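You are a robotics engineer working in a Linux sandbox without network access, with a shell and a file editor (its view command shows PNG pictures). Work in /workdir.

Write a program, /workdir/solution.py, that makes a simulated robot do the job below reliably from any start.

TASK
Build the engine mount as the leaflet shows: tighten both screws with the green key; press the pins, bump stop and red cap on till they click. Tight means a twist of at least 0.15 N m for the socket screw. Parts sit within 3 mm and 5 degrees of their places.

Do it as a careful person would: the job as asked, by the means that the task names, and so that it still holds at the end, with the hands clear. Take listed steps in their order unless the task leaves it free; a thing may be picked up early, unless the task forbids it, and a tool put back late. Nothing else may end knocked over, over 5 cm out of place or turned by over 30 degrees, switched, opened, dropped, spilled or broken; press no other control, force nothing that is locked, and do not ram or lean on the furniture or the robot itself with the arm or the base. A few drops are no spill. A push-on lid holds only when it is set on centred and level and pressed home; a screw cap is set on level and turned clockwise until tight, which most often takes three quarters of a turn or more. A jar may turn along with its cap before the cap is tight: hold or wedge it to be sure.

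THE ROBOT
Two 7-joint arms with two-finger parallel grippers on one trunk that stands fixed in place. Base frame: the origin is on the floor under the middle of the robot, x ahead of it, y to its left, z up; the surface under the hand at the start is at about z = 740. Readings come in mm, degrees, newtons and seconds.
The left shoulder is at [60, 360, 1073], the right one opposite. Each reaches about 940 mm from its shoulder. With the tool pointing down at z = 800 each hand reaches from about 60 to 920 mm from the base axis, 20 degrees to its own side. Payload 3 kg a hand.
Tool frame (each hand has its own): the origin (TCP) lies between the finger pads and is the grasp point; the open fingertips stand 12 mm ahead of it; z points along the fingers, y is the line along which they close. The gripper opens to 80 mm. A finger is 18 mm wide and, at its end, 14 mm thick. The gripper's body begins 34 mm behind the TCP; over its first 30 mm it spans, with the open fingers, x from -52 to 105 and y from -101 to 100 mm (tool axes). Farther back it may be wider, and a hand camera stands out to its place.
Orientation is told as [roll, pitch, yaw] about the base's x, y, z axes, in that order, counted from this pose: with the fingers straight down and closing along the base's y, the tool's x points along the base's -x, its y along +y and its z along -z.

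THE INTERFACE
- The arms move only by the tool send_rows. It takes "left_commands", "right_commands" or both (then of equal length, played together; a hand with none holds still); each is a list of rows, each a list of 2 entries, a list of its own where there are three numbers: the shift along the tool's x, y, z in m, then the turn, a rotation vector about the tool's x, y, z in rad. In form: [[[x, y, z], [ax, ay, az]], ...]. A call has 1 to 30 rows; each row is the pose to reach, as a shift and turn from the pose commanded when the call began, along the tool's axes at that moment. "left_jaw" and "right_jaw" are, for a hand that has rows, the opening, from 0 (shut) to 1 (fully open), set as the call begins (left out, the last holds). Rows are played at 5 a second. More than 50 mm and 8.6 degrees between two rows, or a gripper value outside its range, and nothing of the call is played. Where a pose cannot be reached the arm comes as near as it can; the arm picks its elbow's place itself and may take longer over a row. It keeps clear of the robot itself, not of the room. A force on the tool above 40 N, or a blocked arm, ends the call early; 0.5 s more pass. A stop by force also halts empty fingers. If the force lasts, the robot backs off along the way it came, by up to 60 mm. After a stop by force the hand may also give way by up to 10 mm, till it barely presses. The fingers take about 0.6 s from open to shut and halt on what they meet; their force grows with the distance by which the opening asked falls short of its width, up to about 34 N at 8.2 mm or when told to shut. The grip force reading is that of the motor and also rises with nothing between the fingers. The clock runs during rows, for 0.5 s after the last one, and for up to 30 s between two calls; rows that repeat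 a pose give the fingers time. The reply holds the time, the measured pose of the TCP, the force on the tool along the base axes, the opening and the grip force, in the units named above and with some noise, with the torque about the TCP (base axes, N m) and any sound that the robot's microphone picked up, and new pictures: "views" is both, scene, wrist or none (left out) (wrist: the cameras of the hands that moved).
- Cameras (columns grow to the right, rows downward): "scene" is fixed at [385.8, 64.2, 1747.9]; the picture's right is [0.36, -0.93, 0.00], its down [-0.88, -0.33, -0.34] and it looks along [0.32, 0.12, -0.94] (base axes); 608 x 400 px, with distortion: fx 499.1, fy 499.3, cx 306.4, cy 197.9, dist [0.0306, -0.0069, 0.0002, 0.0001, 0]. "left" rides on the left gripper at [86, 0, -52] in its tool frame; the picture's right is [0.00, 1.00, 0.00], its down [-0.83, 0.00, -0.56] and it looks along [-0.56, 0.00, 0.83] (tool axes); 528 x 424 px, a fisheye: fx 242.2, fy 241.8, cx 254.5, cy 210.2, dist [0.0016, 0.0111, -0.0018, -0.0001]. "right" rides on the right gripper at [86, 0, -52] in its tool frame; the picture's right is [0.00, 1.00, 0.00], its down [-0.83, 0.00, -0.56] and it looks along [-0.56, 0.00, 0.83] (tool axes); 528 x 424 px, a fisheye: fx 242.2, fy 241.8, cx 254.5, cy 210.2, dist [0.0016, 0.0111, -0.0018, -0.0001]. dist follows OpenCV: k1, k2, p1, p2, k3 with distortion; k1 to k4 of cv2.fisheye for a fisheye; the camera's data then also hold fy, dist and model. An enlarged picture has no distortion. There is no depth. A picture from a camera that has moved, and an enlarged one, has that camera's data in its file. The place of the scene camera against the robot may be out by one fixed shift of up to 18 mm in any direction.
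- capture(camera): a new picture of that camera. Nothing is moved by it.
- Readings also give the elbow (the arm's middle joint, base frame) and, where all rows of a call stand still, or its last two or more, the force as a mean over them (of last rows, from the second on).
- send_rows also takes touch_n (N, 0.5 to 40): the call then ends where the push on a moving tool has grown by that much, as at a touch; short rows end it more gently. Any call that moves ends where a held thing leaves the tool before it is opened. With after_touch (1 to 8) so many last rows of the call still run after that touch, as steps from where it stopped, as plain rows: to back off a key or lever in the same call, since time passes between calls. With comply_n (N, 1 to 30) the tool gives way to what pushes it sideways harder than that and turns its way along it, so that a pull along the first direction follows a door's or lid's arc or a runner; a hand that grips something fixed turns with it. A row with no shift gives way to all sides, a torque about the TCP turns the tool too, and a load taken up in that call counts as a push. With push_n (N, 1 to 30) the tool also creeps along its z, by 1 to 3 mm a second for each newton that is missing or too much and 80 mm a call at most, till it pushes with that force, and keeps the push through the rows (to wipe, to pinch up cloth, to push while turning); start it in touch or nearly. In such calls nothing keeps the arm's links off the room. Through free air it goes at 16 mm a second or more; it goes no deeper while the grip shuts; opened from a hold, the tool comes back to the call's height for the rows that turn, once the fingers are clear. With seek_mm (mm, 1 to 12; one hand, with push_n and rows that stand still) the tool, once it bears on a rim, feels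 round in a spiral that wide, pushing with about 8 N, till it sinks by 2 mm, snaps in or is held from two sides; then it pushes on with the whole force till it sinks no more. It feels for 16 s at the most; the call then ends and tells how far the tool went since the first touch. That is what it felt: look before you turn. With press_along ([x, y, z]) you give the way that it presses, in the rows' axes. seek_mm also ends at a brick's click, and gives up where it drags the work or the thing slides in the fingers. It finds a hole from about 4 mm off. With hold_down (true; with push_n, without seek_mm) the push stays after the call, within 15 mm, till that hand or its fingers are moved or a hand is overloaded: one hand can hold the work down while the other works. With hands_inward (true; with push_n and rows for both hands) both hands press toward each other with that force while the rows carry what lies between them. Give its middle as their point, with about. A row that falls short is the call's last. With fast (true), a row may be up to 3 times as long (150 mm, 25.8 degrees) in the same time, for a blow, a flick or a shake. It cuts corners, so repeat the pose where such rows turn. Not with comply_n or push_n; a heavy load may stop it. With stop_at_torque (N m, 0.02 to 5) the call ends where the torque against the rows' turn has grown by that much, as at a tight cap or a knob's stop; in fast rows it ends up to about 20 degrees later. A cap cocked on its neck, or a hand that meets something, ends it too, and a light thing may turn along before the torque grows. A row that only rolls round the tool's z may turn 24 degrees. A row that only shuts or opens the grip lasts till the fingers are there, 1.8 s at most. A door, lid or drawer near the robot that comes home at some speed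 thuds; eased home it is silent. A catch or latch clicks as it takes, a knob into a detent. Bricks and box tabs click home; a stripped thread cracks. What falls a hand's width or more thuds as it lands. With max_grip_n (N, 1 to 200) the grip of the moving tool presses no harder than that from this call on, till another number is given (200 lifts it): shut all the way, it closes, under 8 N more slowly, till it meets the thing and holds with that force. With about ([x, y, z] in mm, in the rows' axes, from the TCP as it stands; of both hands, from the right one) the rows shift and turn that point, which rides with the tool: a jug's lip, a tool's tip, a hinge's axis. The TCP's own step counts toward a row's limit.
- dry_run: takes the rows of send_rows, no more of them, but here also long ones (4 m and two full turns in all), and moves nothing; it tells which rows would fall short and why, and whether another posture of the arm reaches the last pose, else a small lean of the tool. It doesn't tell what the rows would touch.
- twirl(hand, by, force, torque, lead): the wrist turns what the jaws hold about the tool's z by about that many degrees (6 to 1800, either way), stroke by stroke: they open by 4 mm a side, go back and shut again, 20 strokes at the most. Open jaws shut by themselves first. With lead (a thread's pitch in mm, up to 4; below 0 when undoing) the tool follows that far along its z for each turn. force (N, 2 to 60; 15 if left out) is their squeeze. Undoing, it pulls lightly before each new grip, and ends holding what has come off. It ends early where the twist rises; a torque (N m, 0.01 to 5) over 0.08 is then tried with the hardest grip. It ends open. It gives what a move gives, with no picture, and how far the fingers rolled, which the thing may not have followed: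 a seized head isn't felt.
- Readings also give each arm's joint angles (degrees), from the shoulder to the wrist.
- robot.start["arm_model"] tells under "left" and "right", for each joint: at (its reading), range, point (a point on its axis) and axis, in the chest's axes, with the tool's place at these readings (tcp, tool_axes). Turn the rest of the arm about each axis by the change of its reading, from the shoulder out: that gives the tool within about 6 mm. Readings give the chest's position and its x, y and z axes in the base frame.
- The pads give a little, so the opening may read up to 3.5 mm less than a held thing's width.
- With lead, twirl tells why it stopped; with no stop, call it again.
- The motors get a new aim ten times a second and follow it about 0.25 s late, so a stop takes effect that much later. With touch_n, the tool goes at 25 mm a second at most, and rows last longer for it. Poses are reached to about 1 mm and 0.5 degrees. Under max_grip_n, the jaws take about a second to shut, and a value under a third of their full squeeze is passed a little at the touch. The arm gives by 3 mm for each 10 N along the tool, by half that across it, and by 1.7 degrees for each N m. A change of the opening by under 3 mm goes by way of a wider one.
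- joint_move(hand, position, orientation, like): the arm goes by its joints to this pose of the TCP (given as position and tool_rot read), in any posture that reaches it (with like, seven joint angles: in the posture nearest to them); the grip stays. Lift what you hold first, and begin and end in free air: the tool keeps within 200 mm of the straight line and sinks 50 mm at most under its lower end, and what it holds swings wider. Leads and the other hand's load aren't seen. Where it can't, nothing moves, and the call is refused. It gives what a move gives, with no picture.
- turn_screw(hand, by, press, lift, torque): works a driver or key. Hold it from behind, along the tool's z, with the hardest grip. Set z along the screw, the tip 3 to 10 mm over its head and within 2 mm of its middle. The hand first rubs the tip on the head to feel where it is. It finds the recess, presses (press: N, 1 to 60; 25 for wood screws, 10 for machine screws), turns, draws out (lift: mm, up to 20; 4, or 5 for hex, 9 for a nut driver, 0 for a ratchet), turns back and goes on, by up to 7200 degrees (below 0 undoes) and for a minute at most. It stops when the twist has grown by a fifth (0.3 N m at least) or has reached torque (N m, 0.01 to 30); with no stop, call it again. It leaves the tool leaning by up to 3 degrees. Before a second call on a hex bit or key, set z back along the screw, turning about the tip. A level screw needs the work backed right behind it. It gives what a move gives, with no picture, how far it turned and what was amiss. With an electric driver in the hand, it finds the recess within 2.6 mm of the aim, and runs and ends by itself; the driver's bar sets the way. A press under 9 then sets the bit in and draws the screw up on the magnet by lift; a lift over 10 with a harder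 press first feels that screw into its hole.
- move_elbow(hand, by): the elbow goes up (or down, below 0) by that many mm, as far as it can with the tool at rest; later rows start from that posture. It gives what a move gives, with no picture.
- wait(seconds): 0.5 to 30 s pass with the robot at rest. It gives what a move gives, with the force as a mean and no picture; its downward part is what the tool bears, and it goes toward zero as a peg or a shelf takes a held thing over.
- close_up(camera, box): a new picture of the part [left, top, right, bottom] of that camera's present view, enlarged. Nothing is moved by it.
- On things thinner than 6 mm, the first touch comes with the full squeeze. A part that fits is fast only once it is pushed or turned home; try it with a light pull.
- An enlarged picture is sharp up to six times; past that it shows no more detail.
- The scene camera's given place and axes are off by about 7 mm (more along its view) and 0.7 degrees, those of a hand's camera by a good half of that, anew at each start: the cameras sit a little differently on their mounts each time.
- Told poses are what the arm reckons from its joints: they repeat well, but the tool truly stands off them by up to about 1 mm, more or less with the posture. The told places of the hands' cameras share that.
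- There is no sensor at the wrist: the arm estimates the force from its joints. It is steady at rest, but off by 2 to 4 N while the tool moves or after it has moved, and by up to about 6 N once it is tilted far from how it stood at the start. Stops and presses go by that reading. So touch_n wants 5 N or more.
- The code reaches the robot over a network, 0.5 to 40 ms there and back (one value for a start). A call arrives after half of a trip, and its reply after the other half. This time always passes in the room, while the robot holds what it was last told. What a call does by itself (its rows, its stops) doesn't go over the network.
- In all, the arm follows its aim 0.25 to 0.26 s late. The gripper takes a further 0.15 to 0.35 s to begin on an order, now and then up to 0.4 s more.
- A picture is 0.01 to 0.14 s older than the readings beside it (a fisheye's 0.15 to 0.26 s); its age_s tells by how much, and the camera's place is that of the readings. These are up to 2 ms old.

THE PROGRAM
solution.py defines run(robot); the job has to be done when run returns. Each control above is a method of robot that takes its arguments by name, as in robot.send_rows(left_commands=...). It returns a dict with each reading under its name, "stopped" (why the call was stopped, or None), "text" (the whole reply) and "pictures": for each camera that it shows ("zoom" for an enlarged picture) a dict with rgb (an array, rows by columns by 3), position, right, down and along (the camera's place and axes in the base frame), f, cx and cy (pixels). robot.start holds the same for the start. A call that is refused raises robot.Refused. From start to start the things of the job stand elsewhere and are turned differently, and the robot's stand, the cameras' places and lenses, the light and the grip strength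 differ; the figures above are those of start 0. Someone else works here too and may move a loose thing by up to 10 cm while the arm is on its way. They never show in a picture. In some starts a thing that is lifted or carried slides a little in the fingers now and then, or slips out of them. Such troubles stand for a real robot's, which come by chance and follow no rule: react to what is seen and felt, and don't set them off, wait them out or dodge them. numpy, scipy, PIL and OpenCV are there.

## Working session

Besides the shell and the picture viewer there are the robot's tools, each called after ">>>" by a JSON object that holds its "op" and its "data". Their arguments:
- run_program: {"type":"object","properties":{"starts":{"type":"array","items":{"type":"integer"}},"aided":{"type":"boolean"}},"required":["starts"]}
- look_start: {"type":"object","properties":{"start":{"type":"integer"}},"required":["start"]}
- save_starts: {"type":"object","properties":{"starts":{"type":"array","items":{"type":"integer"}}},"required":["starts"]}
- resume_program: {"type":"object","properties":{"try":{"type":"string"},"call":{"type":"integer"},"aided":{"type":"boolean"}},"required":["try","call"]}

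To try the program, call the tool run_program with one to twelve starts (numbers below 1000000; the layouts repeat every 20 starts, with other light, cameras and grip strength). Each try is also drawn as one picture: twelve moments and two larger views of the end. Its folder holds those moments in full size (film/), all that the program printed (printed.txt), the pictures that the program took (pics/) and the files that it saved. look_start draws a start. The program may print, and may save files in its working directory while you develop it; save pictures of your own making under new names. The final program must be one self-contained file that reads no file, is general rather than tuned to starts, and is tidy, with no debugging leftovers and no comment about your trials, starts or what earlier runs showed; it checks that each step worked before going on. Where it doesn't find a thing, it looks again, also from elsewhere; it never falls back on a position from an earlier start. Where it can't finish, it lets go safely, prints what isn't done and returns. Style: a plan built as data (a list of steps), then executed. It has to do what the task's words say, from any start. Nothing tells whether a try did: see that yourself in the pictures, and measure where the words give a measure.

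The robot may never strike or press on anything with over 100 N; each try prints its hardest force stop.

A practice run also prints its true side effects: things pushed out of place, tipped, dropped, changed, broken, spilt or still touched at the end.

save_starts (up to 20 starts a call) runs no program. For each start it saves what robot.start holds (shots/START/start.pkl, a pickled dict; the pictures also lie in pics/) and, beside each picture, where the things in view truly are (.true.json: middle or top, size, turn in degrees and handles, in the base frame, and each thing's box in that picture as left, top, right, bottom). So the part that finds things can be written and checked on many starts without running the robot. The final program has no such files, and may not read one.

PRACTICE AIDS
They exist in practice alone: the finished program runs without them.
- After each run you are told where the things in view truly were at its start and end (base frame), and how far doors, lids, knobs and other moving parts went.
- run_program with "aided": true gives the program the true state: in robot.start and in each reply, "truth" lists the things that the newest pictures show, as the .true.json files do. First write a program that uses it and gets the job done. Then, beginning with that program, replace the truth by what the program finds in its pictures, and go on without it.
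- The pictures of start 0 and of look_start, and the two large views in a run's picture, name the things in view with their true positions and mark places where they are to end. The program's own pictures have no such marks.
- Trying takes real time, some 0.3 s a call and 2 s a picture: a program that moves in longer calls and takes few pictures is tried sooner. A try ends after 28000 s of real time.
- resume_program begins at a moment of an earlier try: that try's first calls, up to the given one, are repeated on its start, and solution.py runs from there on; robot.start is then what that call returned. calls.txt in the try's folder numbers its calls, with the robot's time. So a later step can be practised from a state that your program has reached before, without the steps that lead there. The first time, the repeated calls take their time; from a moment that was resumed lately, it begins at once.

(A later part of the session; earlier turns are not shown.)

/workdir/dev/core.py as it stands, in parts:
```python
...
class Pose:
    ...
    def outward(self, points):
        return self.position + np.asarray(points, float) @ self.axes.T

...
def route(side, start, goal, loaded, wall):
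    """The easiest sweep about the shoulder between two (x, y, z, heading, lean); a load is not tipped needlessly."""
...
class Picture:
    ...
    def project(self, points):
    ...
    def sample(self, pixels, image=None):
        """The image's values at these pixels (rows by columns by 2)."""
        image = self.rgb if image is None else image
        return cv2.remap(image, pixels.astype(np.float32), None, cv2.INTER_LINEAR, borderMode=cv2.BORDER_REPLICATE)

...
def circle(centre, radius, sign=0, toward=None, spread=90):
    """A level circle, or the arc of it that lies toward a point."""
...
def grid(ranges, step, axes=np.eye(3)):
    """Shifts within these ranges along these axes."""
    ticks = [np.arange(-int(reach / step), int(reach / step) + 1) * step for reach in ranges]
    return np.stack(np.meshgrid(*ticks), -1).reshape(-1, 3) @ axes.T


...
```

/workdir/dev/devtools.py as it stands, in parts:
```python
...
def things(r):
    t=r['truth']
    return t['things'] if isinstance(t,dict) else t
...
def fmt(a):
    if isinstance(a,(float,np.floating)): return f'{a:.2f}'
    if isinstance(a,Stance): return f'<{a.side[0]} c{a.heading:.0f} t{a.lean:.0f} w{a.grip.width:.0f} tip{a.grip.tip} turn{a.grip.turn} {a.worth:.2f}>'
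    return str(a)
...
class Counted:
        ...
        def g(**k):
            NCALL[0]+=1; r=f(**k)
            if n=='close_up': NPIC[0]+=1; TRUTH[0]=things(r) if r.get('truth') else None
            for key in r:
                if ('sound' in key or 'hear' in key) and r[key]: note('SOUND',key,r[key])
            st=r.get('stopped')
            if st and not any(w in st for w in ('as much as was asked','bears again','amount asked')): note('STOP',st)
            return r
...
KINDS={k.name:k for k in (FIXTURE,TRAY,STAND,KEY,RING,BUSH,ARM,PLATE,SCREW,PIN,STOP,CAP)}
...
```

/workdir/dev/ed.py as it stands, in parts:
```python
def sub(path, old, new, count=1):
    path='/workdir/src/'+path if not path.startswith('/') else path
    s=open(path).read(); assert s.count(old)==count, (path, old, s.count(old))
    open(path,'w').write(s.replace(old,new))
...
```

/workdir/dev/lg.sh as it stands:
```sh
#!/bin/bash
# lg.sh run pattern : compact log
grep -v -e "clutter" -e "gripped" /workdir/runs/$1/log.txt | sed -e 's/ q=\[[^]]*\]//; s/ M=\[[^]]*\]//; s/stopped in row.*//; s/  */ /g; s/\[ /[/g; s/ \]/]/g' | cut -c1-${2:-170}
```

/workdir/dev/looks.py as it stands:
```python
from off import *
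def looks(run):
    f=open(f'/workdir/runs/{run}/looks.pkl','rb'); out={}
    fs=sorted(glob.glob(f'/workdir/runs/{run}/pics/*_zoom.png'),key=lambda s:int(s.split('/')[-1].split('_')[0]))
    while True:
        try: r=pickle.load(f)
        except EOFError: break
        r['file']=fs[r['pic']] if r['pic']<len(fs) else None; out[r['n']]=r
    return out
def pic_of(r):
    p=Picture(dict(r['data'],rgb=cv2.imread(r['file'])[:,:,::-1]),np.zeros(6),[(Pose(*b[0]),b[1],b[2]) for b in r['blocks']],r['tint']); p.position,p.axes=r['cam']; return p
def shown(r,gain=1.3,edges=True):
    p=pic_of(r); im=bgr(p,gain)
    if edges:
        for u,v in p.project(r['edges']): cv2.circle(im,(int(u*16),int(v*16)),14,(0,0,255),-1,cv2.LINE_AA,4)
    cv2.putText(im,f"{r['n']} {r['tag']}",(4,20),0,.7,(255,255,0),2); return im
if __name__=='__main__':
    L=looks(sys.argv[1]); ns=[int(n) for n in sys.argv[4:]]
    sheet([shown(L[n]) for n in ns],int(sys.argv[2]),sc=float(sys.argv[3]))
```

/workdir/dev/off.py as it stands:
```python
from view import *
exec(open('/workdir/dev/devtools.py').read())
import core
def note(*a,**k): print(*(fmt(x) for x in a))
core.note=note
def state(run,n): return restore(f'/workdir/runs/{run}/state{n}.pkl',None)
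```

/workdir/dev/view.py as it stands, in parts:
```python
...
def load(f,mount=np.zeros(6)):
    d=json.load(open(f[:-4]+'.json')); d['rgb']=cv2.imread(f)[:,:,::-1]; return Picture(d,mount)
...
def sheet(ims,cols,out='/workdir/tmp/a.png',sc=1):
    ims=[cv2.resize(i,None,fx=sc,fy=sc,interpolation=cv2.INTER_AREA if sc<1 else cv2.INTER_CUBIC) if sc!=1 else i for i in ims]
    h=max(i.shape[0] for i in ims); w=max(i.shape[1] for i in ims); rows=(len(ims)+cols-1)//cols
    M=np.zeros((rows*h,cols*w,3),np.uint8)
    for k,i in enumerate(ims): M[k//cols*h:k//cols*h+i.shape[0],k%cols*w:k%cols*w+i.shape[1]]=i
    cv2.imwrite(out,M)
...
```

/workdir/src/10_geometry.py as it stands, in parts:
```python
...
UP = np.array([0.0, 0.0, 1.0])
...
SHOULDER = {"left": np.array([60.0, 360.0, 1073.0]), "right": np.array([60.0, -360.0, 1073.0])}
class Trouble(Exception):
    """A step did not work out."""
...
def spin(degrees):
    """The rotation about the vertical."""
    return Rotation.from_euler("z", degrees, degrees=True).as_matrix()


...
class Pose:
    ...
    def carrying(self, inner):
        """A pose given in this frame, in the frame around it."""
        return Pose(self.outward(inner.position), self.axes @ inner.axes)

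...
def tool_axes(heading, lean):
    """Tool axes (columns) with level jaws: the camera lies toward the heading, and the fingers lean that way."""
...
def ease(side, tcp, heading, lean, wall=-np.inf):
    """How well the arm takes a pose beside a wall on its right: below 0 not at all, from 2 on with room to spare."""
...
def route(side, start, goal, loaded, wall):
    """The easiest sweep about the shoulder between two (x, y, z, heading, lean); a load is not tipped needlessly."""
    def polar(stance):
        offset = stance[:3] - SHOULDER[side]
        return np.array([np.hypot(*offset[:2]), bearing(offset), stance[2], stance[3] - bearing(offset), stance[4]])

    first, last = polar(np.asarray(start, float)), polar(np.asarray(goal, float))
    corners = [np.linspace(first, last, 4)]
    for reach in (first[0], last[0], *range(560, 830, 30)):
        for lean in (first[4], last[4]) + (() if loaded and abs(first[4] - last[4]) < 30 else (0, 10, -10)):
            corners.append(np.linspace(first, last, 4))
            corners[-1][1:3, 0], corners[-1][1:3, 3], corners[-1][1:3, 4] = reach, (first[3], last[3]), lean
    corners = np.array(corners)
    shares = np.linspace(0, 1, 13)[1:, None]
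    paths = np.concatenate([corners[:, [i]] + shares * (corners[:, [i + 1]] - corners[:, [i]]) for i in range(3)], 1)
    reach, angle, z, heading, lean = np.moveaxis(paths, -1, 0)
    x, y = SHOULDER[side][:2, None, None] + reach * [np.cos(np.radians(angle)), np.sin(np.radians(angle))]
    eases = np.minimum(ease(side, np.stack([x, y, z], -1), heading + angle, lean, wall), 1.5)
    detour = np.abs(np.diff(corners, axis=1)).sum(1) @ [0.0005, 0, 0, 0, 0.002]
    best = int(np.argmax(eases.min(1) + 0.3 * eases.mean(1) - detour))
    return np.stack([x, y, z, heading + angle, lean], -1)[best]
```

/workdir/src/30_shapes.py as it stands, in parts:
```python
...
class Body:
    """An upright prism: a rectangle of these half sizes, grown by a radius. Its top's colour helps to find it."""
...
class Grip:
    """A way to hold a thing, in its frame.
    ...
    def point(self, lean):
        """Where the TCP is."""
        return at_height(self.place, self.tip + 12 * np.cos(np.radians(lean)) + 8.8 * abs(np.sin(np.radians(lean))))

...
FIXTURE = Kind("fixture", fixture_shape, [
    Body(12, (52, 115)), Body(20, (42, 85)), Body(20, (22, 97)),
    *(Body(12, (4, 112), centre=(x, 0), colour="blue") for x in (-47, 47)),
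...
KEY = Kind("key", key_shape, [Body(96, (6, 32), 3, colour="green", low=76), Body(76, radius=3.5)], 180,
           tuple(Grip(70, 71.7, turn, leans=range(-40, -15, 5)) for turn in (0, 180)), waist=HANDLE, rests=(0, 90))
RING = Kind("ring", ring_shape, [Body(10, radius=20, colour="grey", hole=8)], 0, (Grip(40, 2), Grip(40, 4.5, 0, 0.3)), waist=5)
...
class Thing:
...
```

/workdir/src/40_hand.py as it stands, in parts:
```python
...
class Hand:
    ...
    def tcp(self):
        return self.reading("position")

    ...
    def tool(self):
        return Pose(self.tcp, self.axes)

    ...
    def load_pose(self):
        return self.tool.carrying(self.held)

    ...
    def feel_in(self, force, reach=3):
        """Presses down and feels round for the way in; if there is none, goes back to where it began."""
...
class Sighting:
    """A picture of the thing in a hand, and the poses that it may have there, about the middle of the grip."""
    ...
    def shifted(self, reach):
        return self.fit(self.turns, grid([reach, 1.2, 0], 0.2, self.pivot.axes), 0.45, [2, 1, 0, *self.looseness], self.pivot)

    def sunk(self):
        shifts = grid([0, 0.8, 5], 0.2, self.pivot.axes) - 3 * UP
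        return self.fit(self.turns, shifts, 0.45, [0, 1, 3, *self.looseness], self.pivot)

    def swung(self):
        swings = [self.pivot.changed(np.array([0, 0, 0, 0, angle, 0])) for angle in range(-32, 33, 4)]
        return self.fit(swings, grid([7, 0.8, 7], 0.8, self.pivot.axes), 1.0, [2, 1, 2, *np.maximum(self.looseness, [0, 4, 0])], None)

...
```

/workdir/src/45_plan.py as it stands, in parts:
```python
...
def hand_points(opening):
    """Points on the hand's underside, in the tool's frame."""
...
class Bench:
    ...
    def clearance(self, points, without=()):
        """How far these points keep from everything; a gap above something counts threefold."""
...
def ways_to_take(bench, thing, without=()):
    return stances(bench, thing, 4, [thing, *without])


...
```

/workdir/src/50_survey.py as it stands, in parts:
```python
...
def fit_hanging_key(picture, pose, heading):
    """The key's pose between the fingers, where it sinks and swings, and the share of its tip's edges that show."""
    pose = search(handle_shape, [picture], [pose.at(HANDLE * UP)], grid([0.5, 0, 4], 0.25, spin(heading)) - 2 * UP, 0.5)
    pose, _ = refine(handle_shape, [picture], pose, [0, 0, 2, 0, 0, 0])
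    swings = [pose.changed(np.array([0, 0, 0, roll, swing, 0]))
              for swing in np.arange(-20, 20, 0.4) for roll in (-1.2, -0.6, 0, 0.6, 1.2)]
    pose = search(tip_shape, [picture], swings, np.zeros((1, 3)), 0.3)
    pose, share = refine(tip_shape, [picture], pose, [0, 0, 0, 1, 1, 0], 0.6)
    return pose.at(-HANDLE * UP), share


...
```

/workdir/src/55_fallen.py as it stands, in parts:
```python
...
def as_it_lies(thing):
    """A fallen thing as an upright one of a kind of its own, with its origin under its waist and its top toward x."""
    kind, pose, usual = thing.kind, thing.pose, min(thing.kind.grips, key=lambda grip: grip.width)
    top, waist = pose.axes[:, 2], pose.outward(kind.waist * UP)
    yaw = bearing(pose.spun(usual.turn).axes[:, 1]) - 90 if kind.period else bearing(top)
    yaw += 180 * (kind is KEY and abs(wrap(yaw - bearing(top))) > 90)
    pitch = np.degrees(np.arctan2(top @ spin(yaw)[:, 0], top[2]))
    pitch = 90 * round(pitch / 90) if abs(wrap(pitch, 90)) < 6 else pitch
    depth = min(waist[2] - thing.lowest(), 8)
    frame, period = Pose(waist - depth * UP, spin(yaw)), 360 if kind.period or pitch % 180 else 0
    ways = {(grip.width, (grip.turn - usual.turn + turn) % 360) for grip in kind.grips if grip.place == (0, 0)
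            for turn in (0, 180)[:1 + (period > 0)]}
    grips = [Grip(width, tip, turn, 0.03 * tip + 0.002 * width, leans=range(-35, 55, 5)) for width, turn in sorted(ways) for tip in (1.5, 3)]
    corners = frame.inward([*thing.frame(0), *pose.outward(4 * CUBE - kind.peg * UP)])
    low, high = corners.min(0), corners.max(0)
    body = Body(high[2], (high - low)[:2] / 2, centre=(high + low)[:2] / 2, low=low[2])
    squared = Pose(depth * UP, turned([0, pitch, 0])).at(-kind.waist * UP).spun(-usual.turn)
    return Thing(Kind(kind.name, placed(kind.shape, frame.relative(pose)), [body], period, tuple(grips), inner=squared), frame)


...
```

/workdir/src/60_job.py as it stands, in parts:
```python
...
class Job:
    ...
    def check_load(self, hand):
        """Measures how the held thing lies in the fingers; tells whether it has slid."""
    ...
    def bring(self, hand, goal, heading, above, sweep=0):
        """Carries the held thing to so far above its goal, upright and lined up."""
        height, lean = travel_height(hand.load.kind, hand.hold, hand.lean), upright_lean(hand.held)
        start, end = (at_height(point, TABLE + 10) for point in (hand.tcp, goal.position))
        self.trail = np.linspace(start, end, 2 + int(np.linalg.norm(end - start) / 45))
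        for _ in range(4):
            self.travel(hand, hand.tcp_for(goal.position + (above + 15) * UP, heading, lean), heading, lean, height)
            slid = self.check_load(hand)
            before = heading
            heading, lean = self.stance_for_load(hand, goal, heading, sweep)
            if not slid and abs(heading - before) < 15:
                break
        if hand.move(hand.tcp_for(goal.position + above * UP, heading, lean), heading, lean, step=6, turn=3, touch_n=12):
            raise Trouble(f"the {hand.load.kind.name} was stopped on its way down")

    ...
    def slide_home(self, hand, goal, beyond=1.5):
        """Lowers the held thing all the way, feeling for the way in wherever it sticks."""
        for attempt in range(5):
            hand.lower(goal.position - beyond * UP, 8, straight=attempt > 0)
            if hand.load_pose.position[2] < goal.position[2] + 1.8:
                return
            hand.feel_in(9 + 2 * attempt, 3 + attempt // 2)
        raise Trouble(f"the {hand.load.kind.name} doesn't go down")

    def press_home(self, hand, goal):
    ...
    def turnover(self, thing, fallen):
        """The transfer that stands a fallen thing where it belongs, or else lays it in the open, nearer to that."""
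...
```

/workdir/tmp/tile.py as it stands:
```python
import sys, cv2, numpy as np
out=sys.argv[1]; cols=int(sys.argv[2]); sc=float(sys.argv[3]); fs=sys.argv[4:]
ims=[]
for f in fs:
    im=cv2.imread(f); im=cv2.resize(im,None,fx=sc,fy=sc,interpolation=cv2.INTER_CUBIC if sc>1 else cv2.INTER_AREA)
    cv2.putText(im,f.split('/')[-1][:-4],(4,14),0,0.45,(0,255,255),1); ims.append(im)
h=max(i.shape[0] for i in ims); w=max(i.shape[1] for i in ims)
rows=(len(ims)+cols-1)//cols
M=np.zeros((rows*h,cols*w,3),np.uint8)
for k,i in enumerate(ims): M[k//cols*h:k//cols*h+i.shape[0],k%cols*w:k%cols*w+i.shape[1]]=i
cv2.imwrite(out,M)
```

View /workdir/runs/037_start33/film.png

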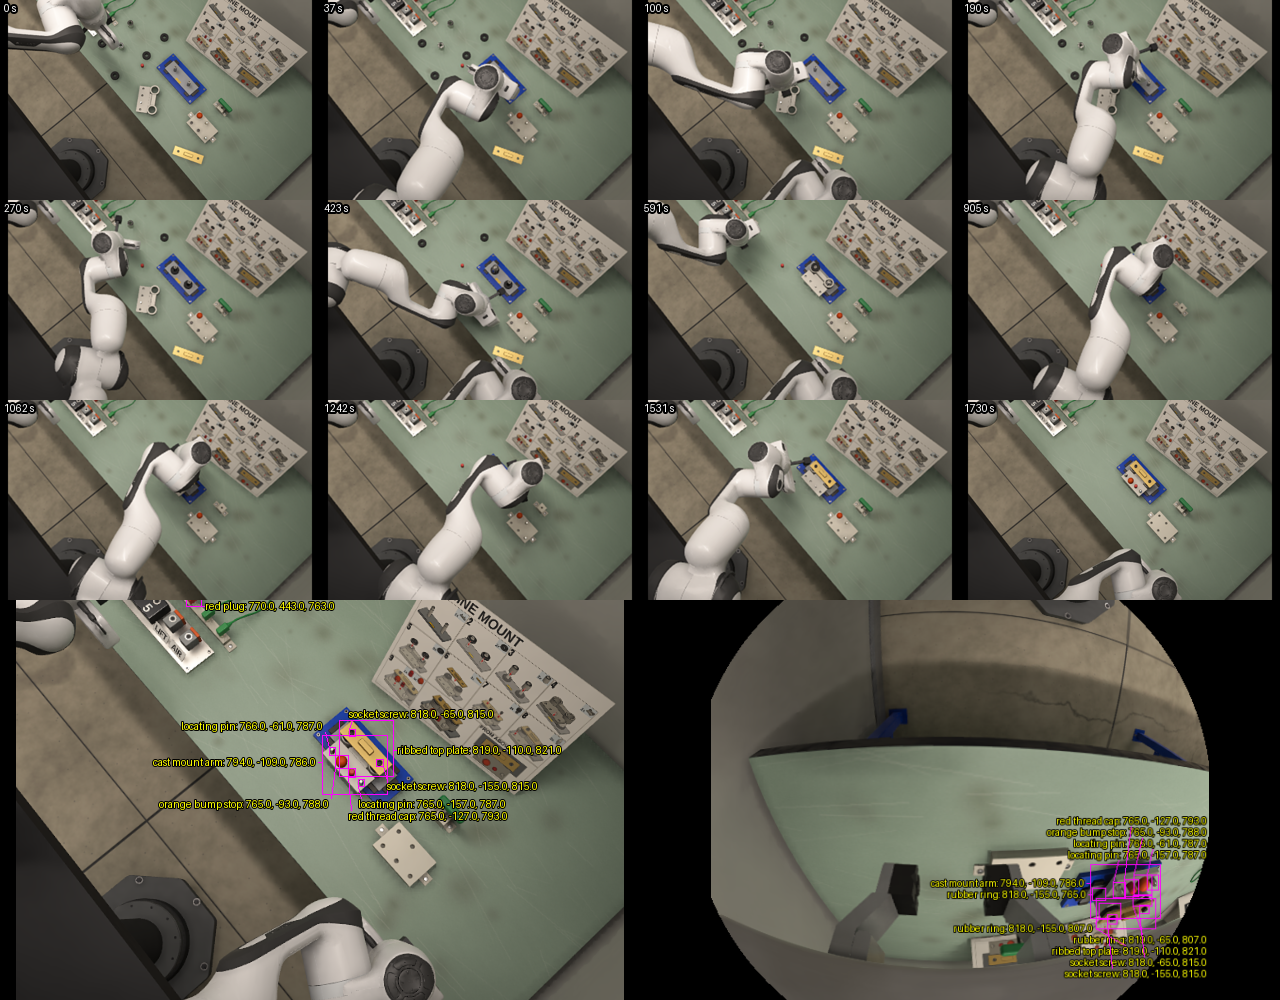

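```bash
cd /workdir && dev/lg.sh 037_start39 210 | awk -F'[][]' '$2>=385 && $2<=450' | sed -e 's/right hand out of reach.*//' | cut -c1-210; echo; dev/lg.sh 037_start30 220 | awk -F'[][]' '$2>=160 && $2<=225' | grep -v -e found -e " tray "
```

```text
[386] lowered True [-0.09 -0.24 4.6] | p=[817.1 -3.6 839.5] F=[1. 1.1 0.] w=11.4 
[388] pull [0. 0. 0.] [-0.09 -0.24 -0.4] | p=[817.1 -3.7 839.3] F=[0.9 2.4 -7.1] w=11.4 
[390] let go | p=[817.6 -3.7 839.2] F=[-0.9 1.2 0.3] w=27.6 
[391] == STEP 12 tighten screw 1 t 761.00 cpu 118 05:10:43
[397] pick key <r c180 t-35 w70 tip71.7 turn180 0.57> [857.88 -178.73 743.75] [0.86 0.11 -0.25] 0.89 0.71 #62
[406] socket [816.15 86.16 824.] [-1.25 0.15 7.] 0.50 21.95 #63
[409] in hand 0 [7.77 -1.03 2.41] 5.28 0.33 #64 TRUE [0.84 0.6 -15.66] tilt 1 vs 0
[412] in hand 12 [3.62 -0.68 2.1] 2.52 0.58 #65 TRUE [0.5 0.22 -15.36] tilt 1 vs 0
[415] in hand -12 [3.69 -0.66 2.03] 2.56 0.60 #66 TRUE [0.74 0.4 -16.16] tilt 1 vs 0
[417] lowered True [4.12 -2.21 20.72] | p=[817.6 82.5 929.3] F=[-0.6 1.1 -1.9] w=69.4 
[417] MISS 1 [4.12 -2.21 20.72]
[423] in hand -12 [-9.16 -1.84 2.26] 6.15 0.05 #67 TRUE [1.97 4.28 -15.99] tilt 5 vs 1
[426] in hand 0 [29.55 -2.01 6.99] 19.44 0.19 #68 TRUE [1.15 4.03 -16.89] tilt 5 vs 1
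[429] in hand 12 [-28.23 3.64 6.93] 19.37 0.47 #69 TRUE [1.61 3.75 -16.39] tilt 5 vs 1
[432] socket [816.51 86.56 824.] [-0.89 0.55 7.] 0.38 -28.03 #70
[433] SHORT 7.07 | p=[809.3 86.5 920.1] F=[-0.3 1.4 -0.8] w=69.4 
[434] lowered False [-0.37 0.13 0.21] | p=[809.8 87.2 907.5] F=[-0.6 0.5 -0.8] w=69.4 
[435] SHORT 55.38 | p=[808.9 86.2 905.9] F=[-1.1 1.2 -1.] w=69.4 
[435] stroke False 205.50 199.30 -20.10 [-0.37 0.13 0.] [-1.54 -1.45 -1.61] 820.10 822.83 [-0.14 0.08 -0.32] [-1.1 1.2 -1.]
[441] in hand 12 [3.6 0.08 1.28] 2.46 0.49 #71 TRUE [19.07 2.29 -15.44] tilt 20 vs 2
[444] in hand -12 [3.66 0.2 1.2] 2.55 0.48 #72 TRUE [19.47 2.43 -15.54] tilt 20 vs 2
[447] in hand 0 [4.24 0.21 1.5] 2.79 0.50 #73 TRUE [19.4 1.8 -15.34] tilt 20 vs 2
[449] lowered False [0.54 0.31 0.11] | p=[812.7 88.1 904.7] F=[0.3 0.6 -1.3] w=69.4 
[450] SHORT 32.11 | p=[810.7 88. 902.8] F=[1.2 1.1 -2.] w=69.4 
[450] stroke False 205.41 191.40 -21.80 [0.54 0.31 0.] [-1.74 -0.77 -1.89] 818.55 821.52 [-0.21 0.29 -0.28] [1.2 1.1 -2.]

[162] in hand [-0.12 -0.07 0.] [0. -0. 0.] 0.91 0.91 0.91 #19 TRUE [0.07 0.94 -0.2] tilt 0 vs 0
[164] lowered True [0.27 -0.33 10.1] | p=[674. -150. 772.6] F=[0. 0.8 0.7] w=27.2 
[165] felt [2.8 0.3 0.] | p=[676.8 -149.7 772.6] F=[-1.3 3.5 7.1] w=27.2 the left tool went since the f: [2.4, 0.4, 0.0]
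[167] lowered True [-0.48 -1.03 9.9] | p=[673.3 -150.7 772.4] F=[0.7 0.3 0.8] w=27.2 
[168] felt [0.7 -2.3 -0.1] | p=[674. -153. 772.3] F=[1.3 1.3 7.8] w=27.2 the left tool went since the f: [0.1, -2.6, 0.0]
[170] lowered True [-2.63 -1.24 10.2] | p=[671.2 -151.1 772.7] F=[-1.4 0.7 1.1] w=27.2 
[171] felt [2.4 1. -0.2] | p=[673.6 -150.1 772.5] F=[-0.1 1.9 5.3] w=27.2 the left tool went since the f: [1.5, 0.6, 0.0]
[173] lowered True [-3.23 -1.09 10.1] | p=[670.6 -150.9 772.6] F=[0.3 -0.1 -0.2] w=27.2 
[174] felt [0.4 0.6 -0.1] | p=[671. -150.3 772.5] F=[-1. 1. 6.4] w=27.2 the left tool went since the f: [1.0, 0.7, 0.0]
[175] lowered True [-2.73 -0.89 10.1] | p=[671.2 -150.7 772.6] F=[-0.5 1.4 0.8] w=27.2 
[176] felt [2.2 5.4 -0.1] | p=[673.4 -145.3 772.5] F=[-3.3 0.3 7.6] w=27.2 the left tool went since the f: [2.0, 5.3, 0.0]
[177] TROUBLE the bush doesn't go down
[179] SOUND heard thud
[179] STOP 
[181] OFF AIM [np.float64(700.0), np.float64(470.0), np.float64(1010.0), 180, 0] [-1.7 -3.5 -0.9] [-0. -0.1 0.] | p=[698.3 466.5 1009.1] F=[0.7 -0.1 -0.7] w=79.8 
[218] seek bush [737.15 -67.49 750.] 0.81 [735.92 -67.55 740.55] 2.41 9.46 740.00 #21
[218] seek bush [737.15 -67.49 750.] 0.81 [735.92 -67.55 740.55] 2.41 9.46 740.00 #22
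[218] seek bush [737.15 -67.49 750.] 0.81 [735.92 -67.55 740.55] 2.41 9.46 740.00 #23
[218] choose bush 1.39 <r c330 t20 w28 tip14 turn0 1.00> <r c340 t20 w28 tip14 turn0 0.99>
[221] sight [817.19 -155.32 812.] [0.01 -0.57 0.] 0.99 #24
[225] pick bush <r c330 t20 w28 tip14 turn0 1.00> [737.7 -67.91 740.] [1.77 -0.36 0.] 0.81 0.00 #25
```

```bash
cd /workdir && dev/lg.sh 037_start30 200 | awk -F'[][]' '$2>=135 && $2<=163' | grep -v -e found -e " tray " | cut -c1-170; dev/lg.sh 037_start30 200 | grep found | head -14;  grep "in hand" runs/037_start28/log.txt | sed -n 12,13p | cut -c1-140; cd dev; python3 looks.py 037_start30 3 0.7 19; cp ../tmp/a.png ../tmp/b.png;  python3 looks.py 037_start39 3 0.7 62 64 65; cd ..; python3 tmp/tile.py tmp/c.png 1 1 tmp/b.png tmp/a.png
```

```text
[135] reference [0.2 0.22 -0.] 0.86 #14 TRUE [0.07 0.71 -0.] tilt 0 vs 0
[140] in hand [0.08 0.03 -0.] [-0. -0. -0.] 0.89 0.89 0.89 #15 TRUE [-0.28 0.07 -0.] tilt 0 vs 0
[142] lowered False [0.2 -0.28 1.3] | p=[817.7 -65.1 798.4] F=[-0.7 1.7 3.1] w=28.0 
[143] let go | p=[817.8 -65.5 797.7] F=[-0.6 2.4 -0.3] w=42.0 
[146] placed [0.04 -0.43 0.23] 0.78 #16
[146] == STEP 4 fit the bush 2 t 311.40 cpu 61 05:03:53
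[146] choose bush -1 None None
[146] carry bush 1.39 [674. -150. 740.] <l c20 t20 w28 tip14 turn0 1.00> <l c0 t20 w28 tip14 turn0 1.00>
[152] pick bush <l c20 t20 w28 tip14 turn0 1.00> [849.49 163.13 740.] [1.76 -0.45 0.] 0.62 0.00 #17
[157] reference [-0.08 0.09 0.] 0.89 #18 TRUE [-0.55 0.87 0.] tilt 0 vs 0
[162] in hand [-0.12 -0.07 0.] [0. -0. 0.] 0.91 0.91 0.91 #19 TRUE [0.07 0.94 -0.2] tilt 0 vs 0
[65] found fixture 1 0.77[817.23 -109.75]
[65] found tray 1 0.83[736.86 -334.39]
[65] found key 2 0.61[856.56 -329.43] 0.12[754.15 363.3]
[65] found cast arm 1 0.81[598.39 -40.4]
[65] found plate 1 0.82[630.72 -441.57]
[65] found ring 4 0.88[606.58 195.89] 0.86[687.45 200.76] 0.82[737.89 -123.59] 0.82[784.54 242.88]
[65] found bush 60 0.65[709.06 85.57] 0.42[847.74 163.58] 0.16[776.02 556.44]
[65] found cap 1 0.91[808.98 76.15]
[199] found cast arm 1 0.82[598.39 -40.56]
[199] found plate 2 0.71[630.77 -441.8] 0.12[825.13 684.46]
[199] found ring 2 0.87[606.56 195.94] 0.82[784.6 242.81]
[199] found bush 13 0.57[737.15 -67.49] 0.16[777.57 556.73]
[199] found cap 1 0.91[808.78 75.99]
[332] found plate 1 0.82[630.57 -441.58]
[372] in hand 0 [-1.3   0.1  -0.52] 0.93 0.99 #59 TRUE [-1.15  0.5  -0.11] tilt 0 vs 0
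[380] in hand 0 [-0.3   0.01 -0.03] 0.22 0.99 #60 TRUE [-0.04  0.4   0.83] tilt 0 vs 0
```

View /workdir/tmp/c.png

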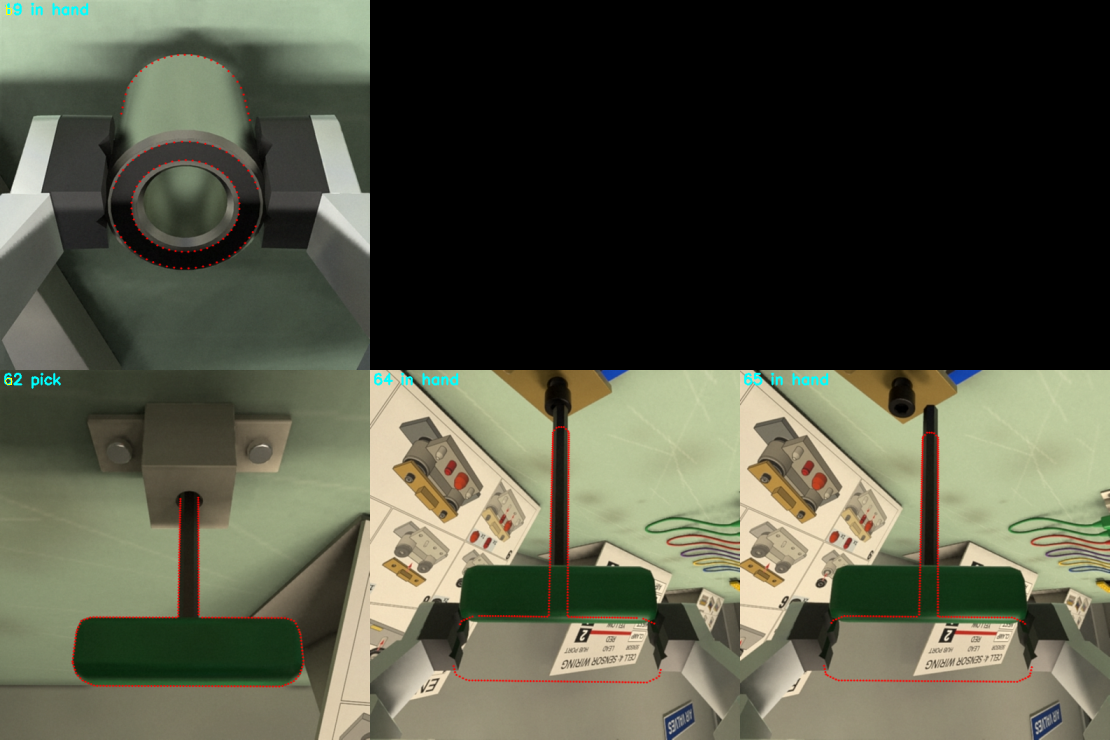

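```bash
cd /workdir/dev && python3 looks.py 037_start44 3 0.7 31 32 33; cat looks.py | head -30; grep -l "Sighting" t*.py
```

```text
from off import *
def looks(run):
    f=open(f'/workdir/runs/{run}/looks.pkl','rb'); out={}
    fs=sorted(glob.glob(f'/workdir/runs/{run}/pics/*_zoom.png'),key=lambda s:int(s.split('/')[-1].split('_')[0]))
    while True:
        try: r=pickle.load(f)
        except EOFError: break
        r['file']=fs[r['pic']] if r['pic']<len(fs) else None; out[r['n']]=r
    return out
def pic_of(r):
    p=Picture(dict(r['data'],rgb=cv2.imread(r['file'])[:,:,::-1]),np.zeros(6),[(Pose(*b[0]),b[1],b[2]) for b in r['blocks']],r['tint']); p.position,p.axes=r['cam']; return p
def shown(r,gain=1.3,edges=True):
    p=pic_of(r); im=bgr(p,gain)
    if edges:
        for u,v in p.project(r['edges']): cv2.circle(im,(int(u*16),int(v*16)),14,(0,0,255),-1,cv2.LINE_AA,4)
    cv2.putText(im,f"{r['n']} {r['tag']}",(4,20),0,.7,(255,255,0),2); return im
if __name__=='__main__':
    L=looks(sys.argv[1]); ns=[int(n) for n in sys.argv[4:]]
    sheet([shown(L[n]) for n in ns],int(sys.argv[2]),sc=float(sys.argv[3]))
```

View /workdir/tmp/a.png

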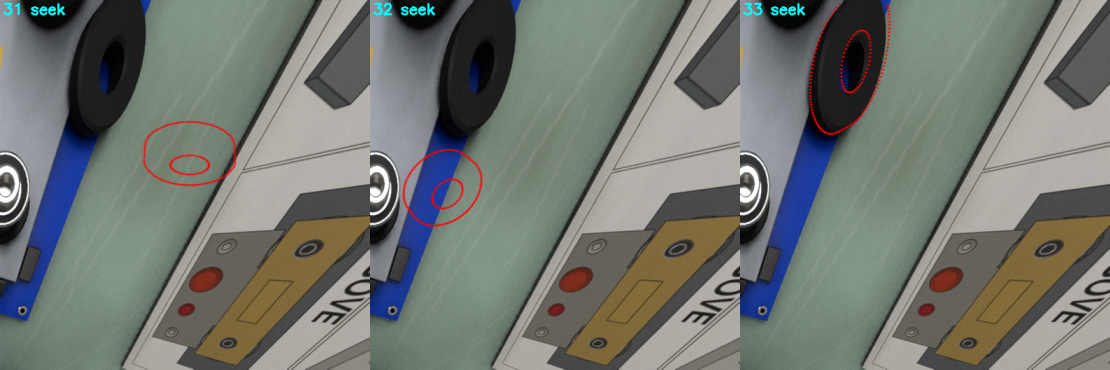

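```bash
cd /workdir/dev && cat > t38.py <<'E'
from looks import *
job=state('037_start44',1); F=job.fixture.pose
fs=sorted(glob.glob('/workdir/runs/037_start44/pics/*_zoom.png'),key=lambda s:int(s.split('/')[-1].split('_')[0]))
ims=[]
for k in (6,7,10):
    p=load(fs[k],job.hands['right'].mount)
    x,y=np.meshgrid(np.arange(-70,70,.4),np.arange(-130,130,.4),indexing='ij')
    im=np.clip(p.sample(p.project(F.outward(np.stack([x,y,0*x+20],-1))))[:,:,::-1]*1.3,0,255).astype(np.uint8).copy()
    for a in range(-60,61,10):
        for b in range(-120,121,10): cv2.circle(im,(int((b+130)/.4),int((a+70)/.4)),1 if a%50 or b%50 else 3,(0,0,255),-1)
    ims.append(im)
sheet(ims[:2],2)
E
python3 t38.py
```

```text
(no output)
```

View /workdir/tmp/a.png

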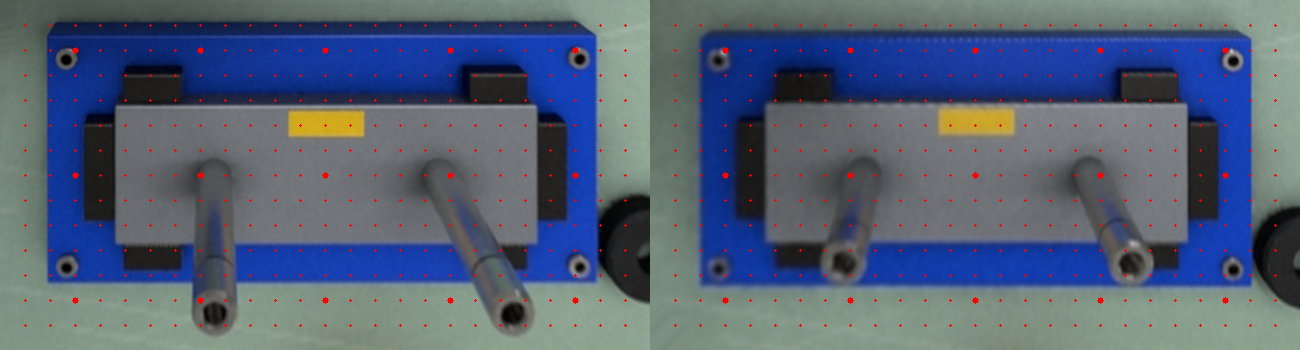

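```bash
cd /workdir && cat > tmp/e.py <<'E'
import sys; sys.path.insert(0,'/workdir/dev')
from ed import *
G='10_geometry.py'; H='40_hand.py'; P='45_plan.py'; S='50_survey.py'; F='55_fallen.py'; J='60_job.py'; K='30_shapes.py'
sub(G,'''    eases = np.minimum(ease(''','''    y = np.clip(y, min(start[1], goal[1], wall + 160), max(start[1], goal[1], 480))
    eases = np.minimum(ease(''')
sub(K,"Body(12, (52, 115)), Body(20, (42, 85)), Body(20, (22, 97)),","Body(12, (52, 115)), Body(20, (28, 85)), Body(20, (21, 97)), *(Body(20, (41, 12), centre=(0, y)) for y in (-69.5, 69.5)),")
sub(H,'''        shifts = grid([0, 0.8, 5], 0.2, self.pivot.axes) - 3 * UP
''','''        depth = min(self.hand.load.kind.height - self.hand.hold.tip, 18)
        shifts = grid([0, 0.8, depth / 2 + 1], 0.2, self.pivot.axes) - (depth / 2 - 1) * UP
''')
sub(S,"grid([0.5, 0, 4], 0.25, spin(heading)) - 2 * UP, 0.5)","grid([0.5, 0, 12], 0.25, spin(heading)) - 10 * UP, 0.5)")
sub(F,"for width, turn in sorted(ways) for tip in (1.5, 3)]","for width, turn in sorted(ways) for tip in (1.5, 3, depth - 2, depth) if tip > 1]")
E
python3 tmp/e.py; ./build.sh; cat > dev/t39.py <<'E'
from looks import *
class Fake:
    def __init__(s,r,rise):
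        s.r=r; k=KINDS[r['kind']]; s.load=Thing(k,None); s.hold=k.grips[r['grip']]; s.heading=r['heading']; s.tool=Pose(*r['tool'])
        p=s.tool.carrying(Pose(*r['held'])); s.load_pose=Pose(p.position+rise*UP,p.axes)
    def look(s,*a): return pic_of(s.r)
import collections
out=collections.defaultdict(list)
for run in sys.argv[1:]:
    for n,r in looks(run).items():
        if r['tag']!='in hand' or not r['file']: continue
        k=KINDS[r['kind']]
        if k is KEY:
            if n%4: continue
            for rise in (0,8,15):
                h=Fake(r,rise); p,share=fit_hanging_key(pic_of(r),h.load_pose,h.heading); out['key',rise].append((np.linalg.norm(p.position-r['pose'][0]),share,0,run,n))
            continue
        for rise in (0,5,10,14):
            h=Fake(r,rise)
            if rise>k.height-h.hold.tip-2: continue
            s=Sighting(h); (f,fs),(u,us),(w,ws)=s.shifted(1.2),s.sunk(),s.swung()
            out[k.name,rise].append((u.position[2]-s.pivot.position[2]+rise,us-fs,ws-us,run,n))
for k,v in sorted(out.items()):
    a=np.array([x[:3] for x in v]); bad=[(x[3][-2:],x[4],*np.round(x[:3],2).tolist()) for x in v if abs(x[0])>(3.2 if k[0]!='key' else .7)]
    print(k,len(v),'gain',np.percentile(a[:,1],[0,10,50,100]),'swung-sunk max',a[:,2].max().round(2),'BAD',len(bad),bad[:4])
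E
cd dev; time python3 t39.py 037_start28 037_start37 037_start30 037_start31 037_start33 037_start60 033_start32 033_start35 033_start54 033_start59
```

```text
2240 solution.py
('bump stop', 0) 11 gain [-0.   -0.    0.    0.25] swung-sunk max 0.0 BAD 0 []
('bump stop', 5) 11 gain [0.45 0.45 0.74 0.94] swung-sunk max 0.0 BAD 0 []
('bump stop', 10) 11 gain [0.78 0.78 0.88 0.93] swung-sunk max 0.0 BAD 0 []
('bump stop', 14) 11 gain [0.77 0.77 0.87 0.93] swung-sunk max -0.02 BAD 0 []
('bush', 0) 23 gain [-0.01 -0.    0.    0.  ] swung-sunk max 0.01 BAD 0 []
('bush', 5) 23 gain [0.36 0.38 0.54 0.75] swung-sunk max 0.01 BAD 0 []
('bush', 10) 23 gain [0.49 0.71 0.78 0.83] swung-sunk max 0.01 BAD 0 []
('bush', 14) 23 gain [0.54 0.73 0.79 0.87] swung-sunk max 0.0 BAD 0 []
('cap', 0) 11 gain [-0.01 -0.01  0.    0.02] swung-sunk max 0.0 BAD 0 []
('cap', 5) 11 gain [0.28 0.29 0.4  0.89] swung-sunk max 0.01 BAD 0 []
('cap', 10) 10 gain [0.36 0.36 0.57 0.8 ] swung-sunk max 0.01 BAD 0 []
('cast arm', 0) 10 gain [-0.01  0.    0.01  0.02] swung-sunk max 0.0 BAD 0 []
('cast arm', 5) 10 gain [0.23 0.23 0.32 0.37] swung-sunk max 0.0 BAD 0 []
('cast arm', 10) 10 gain [0.36 0.38 0.48 0.54] swung-sunk max -0.0 BAD 0 []
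('cast arm', 14) 10 gain [0.45 0.49 0.54 0.59] swung-sunk max -0.11 BAD 0 []
('key', 0) 143 gain [0.46 0.68 0.96 0.99] swung-sunk max 0.0 BAD 0 []
('key', 8) 143 gain [0.46 0.69 0.96 0.99] swung-sunk max 0.0 BAD 0 []
('key', 15) 143 gain [0.46 0.68 0.96 0.99] swung-sunk max 0.0 BAD 0 []
('pin', 0) 20 gain [-0.01 -0.   -0.    0.01] swung-sunk max 0.01 BAD 0 []
('pin', 5) 20 gain [0.45 0.57 0.64 0.73] swung-sunk max 0.01 BAD 0 []
('pin', 10) 20 gain [0.42 0.64 0.76 0.8 ] swung-sunk max 0.01 BAD 0 []
('pin', 14) 20 gain [0.52 0.61 0.72 0.78] swung-sunk max 0.01 BAD 0 []
('plate', 0) 16 gain [-0.2  -0.16 -0.    0.14] swung-sunk max 0.3 BAD 0 []
('plate', 5) 16 gain [0.12 0.12 0.24 0.39] swung-sunk max 0.29 BAD 0 []
('ring', 0) 45 gain [-0.13 -0.01  0.    0.03] swung-sunk max 0.13 BAD 0 []
('ring', 5) 45 gain [0.12 0.29 0.35 0.62] swung-sunk max 0.13 BAD 0 []
('screw', 0) 20 gain [-0.02 -0.01 -0.    0.01] swung-sunk max 0.03 BAD 0 []
('screw', 5) 20 gain [0.   0.01 0.32 0.49] swung-sunk max 0.02 BAD 0 []
real	7m3.890s
user	6m33.034s
sys	0m15.220s
```

```bash
cd /workdir && cat > tmp/e.py <<'E'
import sys; sys.path.insert(0,'/workdir/dev')
from ed import *
G='10_geometry.py'; H='40_hand.py'; P='45_plan.py'; S='50_survey.py'; F='55_fallen.py'; J='60_job.py'; K='30_shapes.py'
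sub(J,'''                return
            hand.feel_in(9 + 2 * attempt, 3 + attempt // 2)
''','''                return
            if attempt != 1 or not self.check_load(hand):
                hand.feel_in(9 + 2 * attempt, 3 + attempt // 2)
''')
sub(J,'''        self.check_load(hand)
        if misses:
''','''        self.check_load(hand)
        if hand.load_pose.tilt > 7 or np.linalg.norm(hand.held.outward(hand.hold.point(hand.lean))) > 9:
            raise Trouble("the key has slid in the fingers")
        if misses:
''')
E
python3 tmp/e.py; ./build.sh; cat > dev/t40.py <<'E'
from looks import *
job=state('037_start44',5); L=looks('037_start44')
job.bench.things=[t for t in job.bench.things if not (t.kind is RING and t.pose.position[0]>850)]
thing=Thing(RING,Pose(*L[33]['pose'])); fallen=as_it_lies(thing); job.bench.things.append(fallen)
print(fallen.pose.position,fallen.pose.yaw,fallen.kind.period,[ (g.width,g.tip,g.turn) for g in fallen.kind.grips])
print([fmt(s) for s in ways_to_take(job.bench,fallen).values()])
t=time.time(); tr=job.turnover(thing,fallen); print(tr.worth,fmt(tr.pick),fmt(tr.place),tr.short,time.time()-t)
print([fmt(s) for s in sorted(ways_to_take(job.bench,fallen).values(),key=lambda s:-s.worth)[:8]])
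for side in SHOULDER:
  for lean in (0,10,20,30,40):
    H=np.arange(90,450,15.); tcp=fallen.kind.grips[-1].tcp(fallen.pose,H,lean) if 0 else Grip(40,6).tcp(fallen.pose,H,lean)
    e=ease(side,tcp,H,lean); r=job.bench.clearance(hand_points(48)@tool_axes(H,lean).transpose(0,2,1)+tcp[:,None],[fallen]).min(1)
    if e.max()>0: print(side,lean,' '.join(f'{h:.0f}:{a:.1f}/{b:.0f}' for h,a,b in zip(H,e,r) if a>0))
E
cd dev; python3 t40.py
```

```text
2243 solution.py
[ 858.   -136.74  754.53] -2.915397371606908 360 [(40, 1.5, 0), (40, 3, 0), (40, 6, 0), (40, 8, 0), (40, 1.5, 180), (40, 3, 180), (40, 6, 180), (40, 8, 180)]
[]
0 None None 0 1.3839828968048096
[]
right 20 330:1.0/-5 345:2.1/-5 360:2.9/-5 375:2.6/-5 390:0.9/-5 405:0.9/-12
right 30 315:0.4/-12 330:2.5/-13 345:2.5/-11 360:1.6/-9 375:1.2/-13 390:0.9/-5 405:0.9/-12
right 40 315:1.0/-10 330:3.0/-12 345:2.0/-10 360:0.8/-12 390:0.7/-7 405:0.9/-13
```

```bash
cd /workdir/dev && cat > t41.py <<'E'
from off import *
p=route('right',[861.8,-17.7,880,400,35],[710,-186,880,300,35],True,-766)
print(np.round(p[::3]).astype(int).tolist()); print(ease('right',p[::3,:3],p[::3,3],p[::3,4]))
for r in (680,720,760,800,840):
    print(r,[round(float(ease('right',[60+r*np.cos(.3),-360+r*np.sin(.3),880],h,35)),1) for h in range(300,410,15)])
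E
python3 t41.py; cd ..; for r in runs/03[37]_*; do grep -h -E "\] (room|carry)" $r/log.txt | cut -c1-140 | sed -e "s|^|${r#runs/} |" -e 's/  */ /g'; done | grep -v "room" | cut -c1-150
```

```text
[[858, -23, 880, 397, 35], [847, -39, 880, 389, 35], [835, -54, 880, 381, 35], [823, -69, 880, 372, 35], [811, -84, 880, 364, 35], [798, -98, 880, 356, 35], [786, -113, 880, 347, 35], [773, -126, 880, 339, 35], [760, -140, 880, 331, 35], [747, -153, 880, 322, 35], [733, -166, 880, 314, 35], [719, -178, 880, 306, 35]]
[0.9  0.9  1.08 1.01 1.23 1.6  2.05 2.53 3.   3.   3.   3.  ]
680 [3.0, 3.0, 2.8, 1.7, 0.5, -0.6, 0.2, 0.9]
720 [3.0, 3.0, 3.0, 1.8, 0.7, -0.4, 0.4, 0.9]
760 [3.0, 3.0, 3.0, 2.0, 0.9, 0.1, 0.6, 0.9]
800 [2.0, 3.0, 3.0, 2.4, 1.3, 0.6, 0.9, 0.9]
840 [-2.6, 0.7, 3.0, 2.8, 1.8, 1.2, 0.9, 0.9]
033_start30 [146] carry bush 1.39 [ 686. -162. 740.] <l c20 t20 w28 tip14 turn0 1.00> <l c-10 t20 w28 tip14 turn0 1.00>
033_start33 [147] carry bush 1.39 [ 686. -150. 740.] <l c40 t20 w28 tip14 turn0 1.00> <l c-10 t20 w28 tip14 turn0 1.00>
033_start43 [151] carry bush 1.39 [ 638. -138. 740.] <l c70 t20 w28 tip14 turn0 1.00> <l c20 t20 w28 tip14 turn0 1.00>
033_start44 [183] carry bush 1.16 [ 686. -198. 740.] <l c0 t40 w28 tip14 turn0 0.90> <l c0 t40 w28 tip14 turn0 0.99>
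033_start44 [272] carry ring 0.00 [698. 18. 740.] <r c400 t35 w40 tip4.5 turn0 0.16> <r c300 t35 w40 tip4.5 turn0 1.00>
033_start45 [744] carry key 0.82 [ 761.59 -290.6 744. ] <r c180 t-20 w70 tip71.7 turn180 0.99> <r c180 t-20 w70 tip71.7 turn180 0.72>
033_start45 [789] carry key 0.82 [ 858.67 -330.3 744. ] <r c180 t-20 w70 tip71.7 turn180 0.72> <r c180 t-20 w70 tip71.7 turn180 0.99>
033_start54 [233] carry ring 0.91 [ 674. -174. 740.] <l c-10 t35 w40 tip2 turn0 0.67> <l c10 t35 w40 tip2 turn0 0.98>
037_start28 [227] carry ring 1.37 [686. -18. 740.] <l c70 t20 w40 tip2 turn0 0.98> <l c30 t20 w40 tip2 turn0 0.98>
037_start30 [146] carry bush 1.39 [ 674. -150. 740.] <l c20 t20 w28 tip14 turn0 1.00> <l c0 t20 w28 tip14 turn0 1.00>
037_start33 [194] carry bush 1.39 [ 686. -162. 740.] <l c60 t20 w28 tip14 turn0 1.00> <l c-10 t20 w28 tip14 turn0 1.00>
037_start33 [292] carry ring 1.37 [ 686. -162. 740.] <l c80 t20 w40 tip2 turn0 0.98> <l c-10 t20 w40 tip2 turn0 0.98>
037_start37 [99] carry ring 1.33 [ 686. -198. 740.] <l c70 t25 w40 tip2 turn0 0.98> <l c-40 t25 w40 tip2 turn0 0.97>
037_start37 [221] carry bush 1.37 [ 686. -198. 740.] <l c70 t20 w28 tip14 turn0 1.00> <l c-40 t20 w28 tip14 turn0 0.98>
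037_start37 [323] carry ring 0.68 [ 686. -186. 740.] <l c-20 t40 w40 tip2 turn0 0.50> <l c0 t40 w40 tip2 turn0 0.98>
037_start44 [222] carry ring 0.02 [ 710. -186. 740.] <r c400 t35 w40 tip4.5 turn0 0.17> <r c300 t35 w40 tip4.5 turn0 1.00>
```

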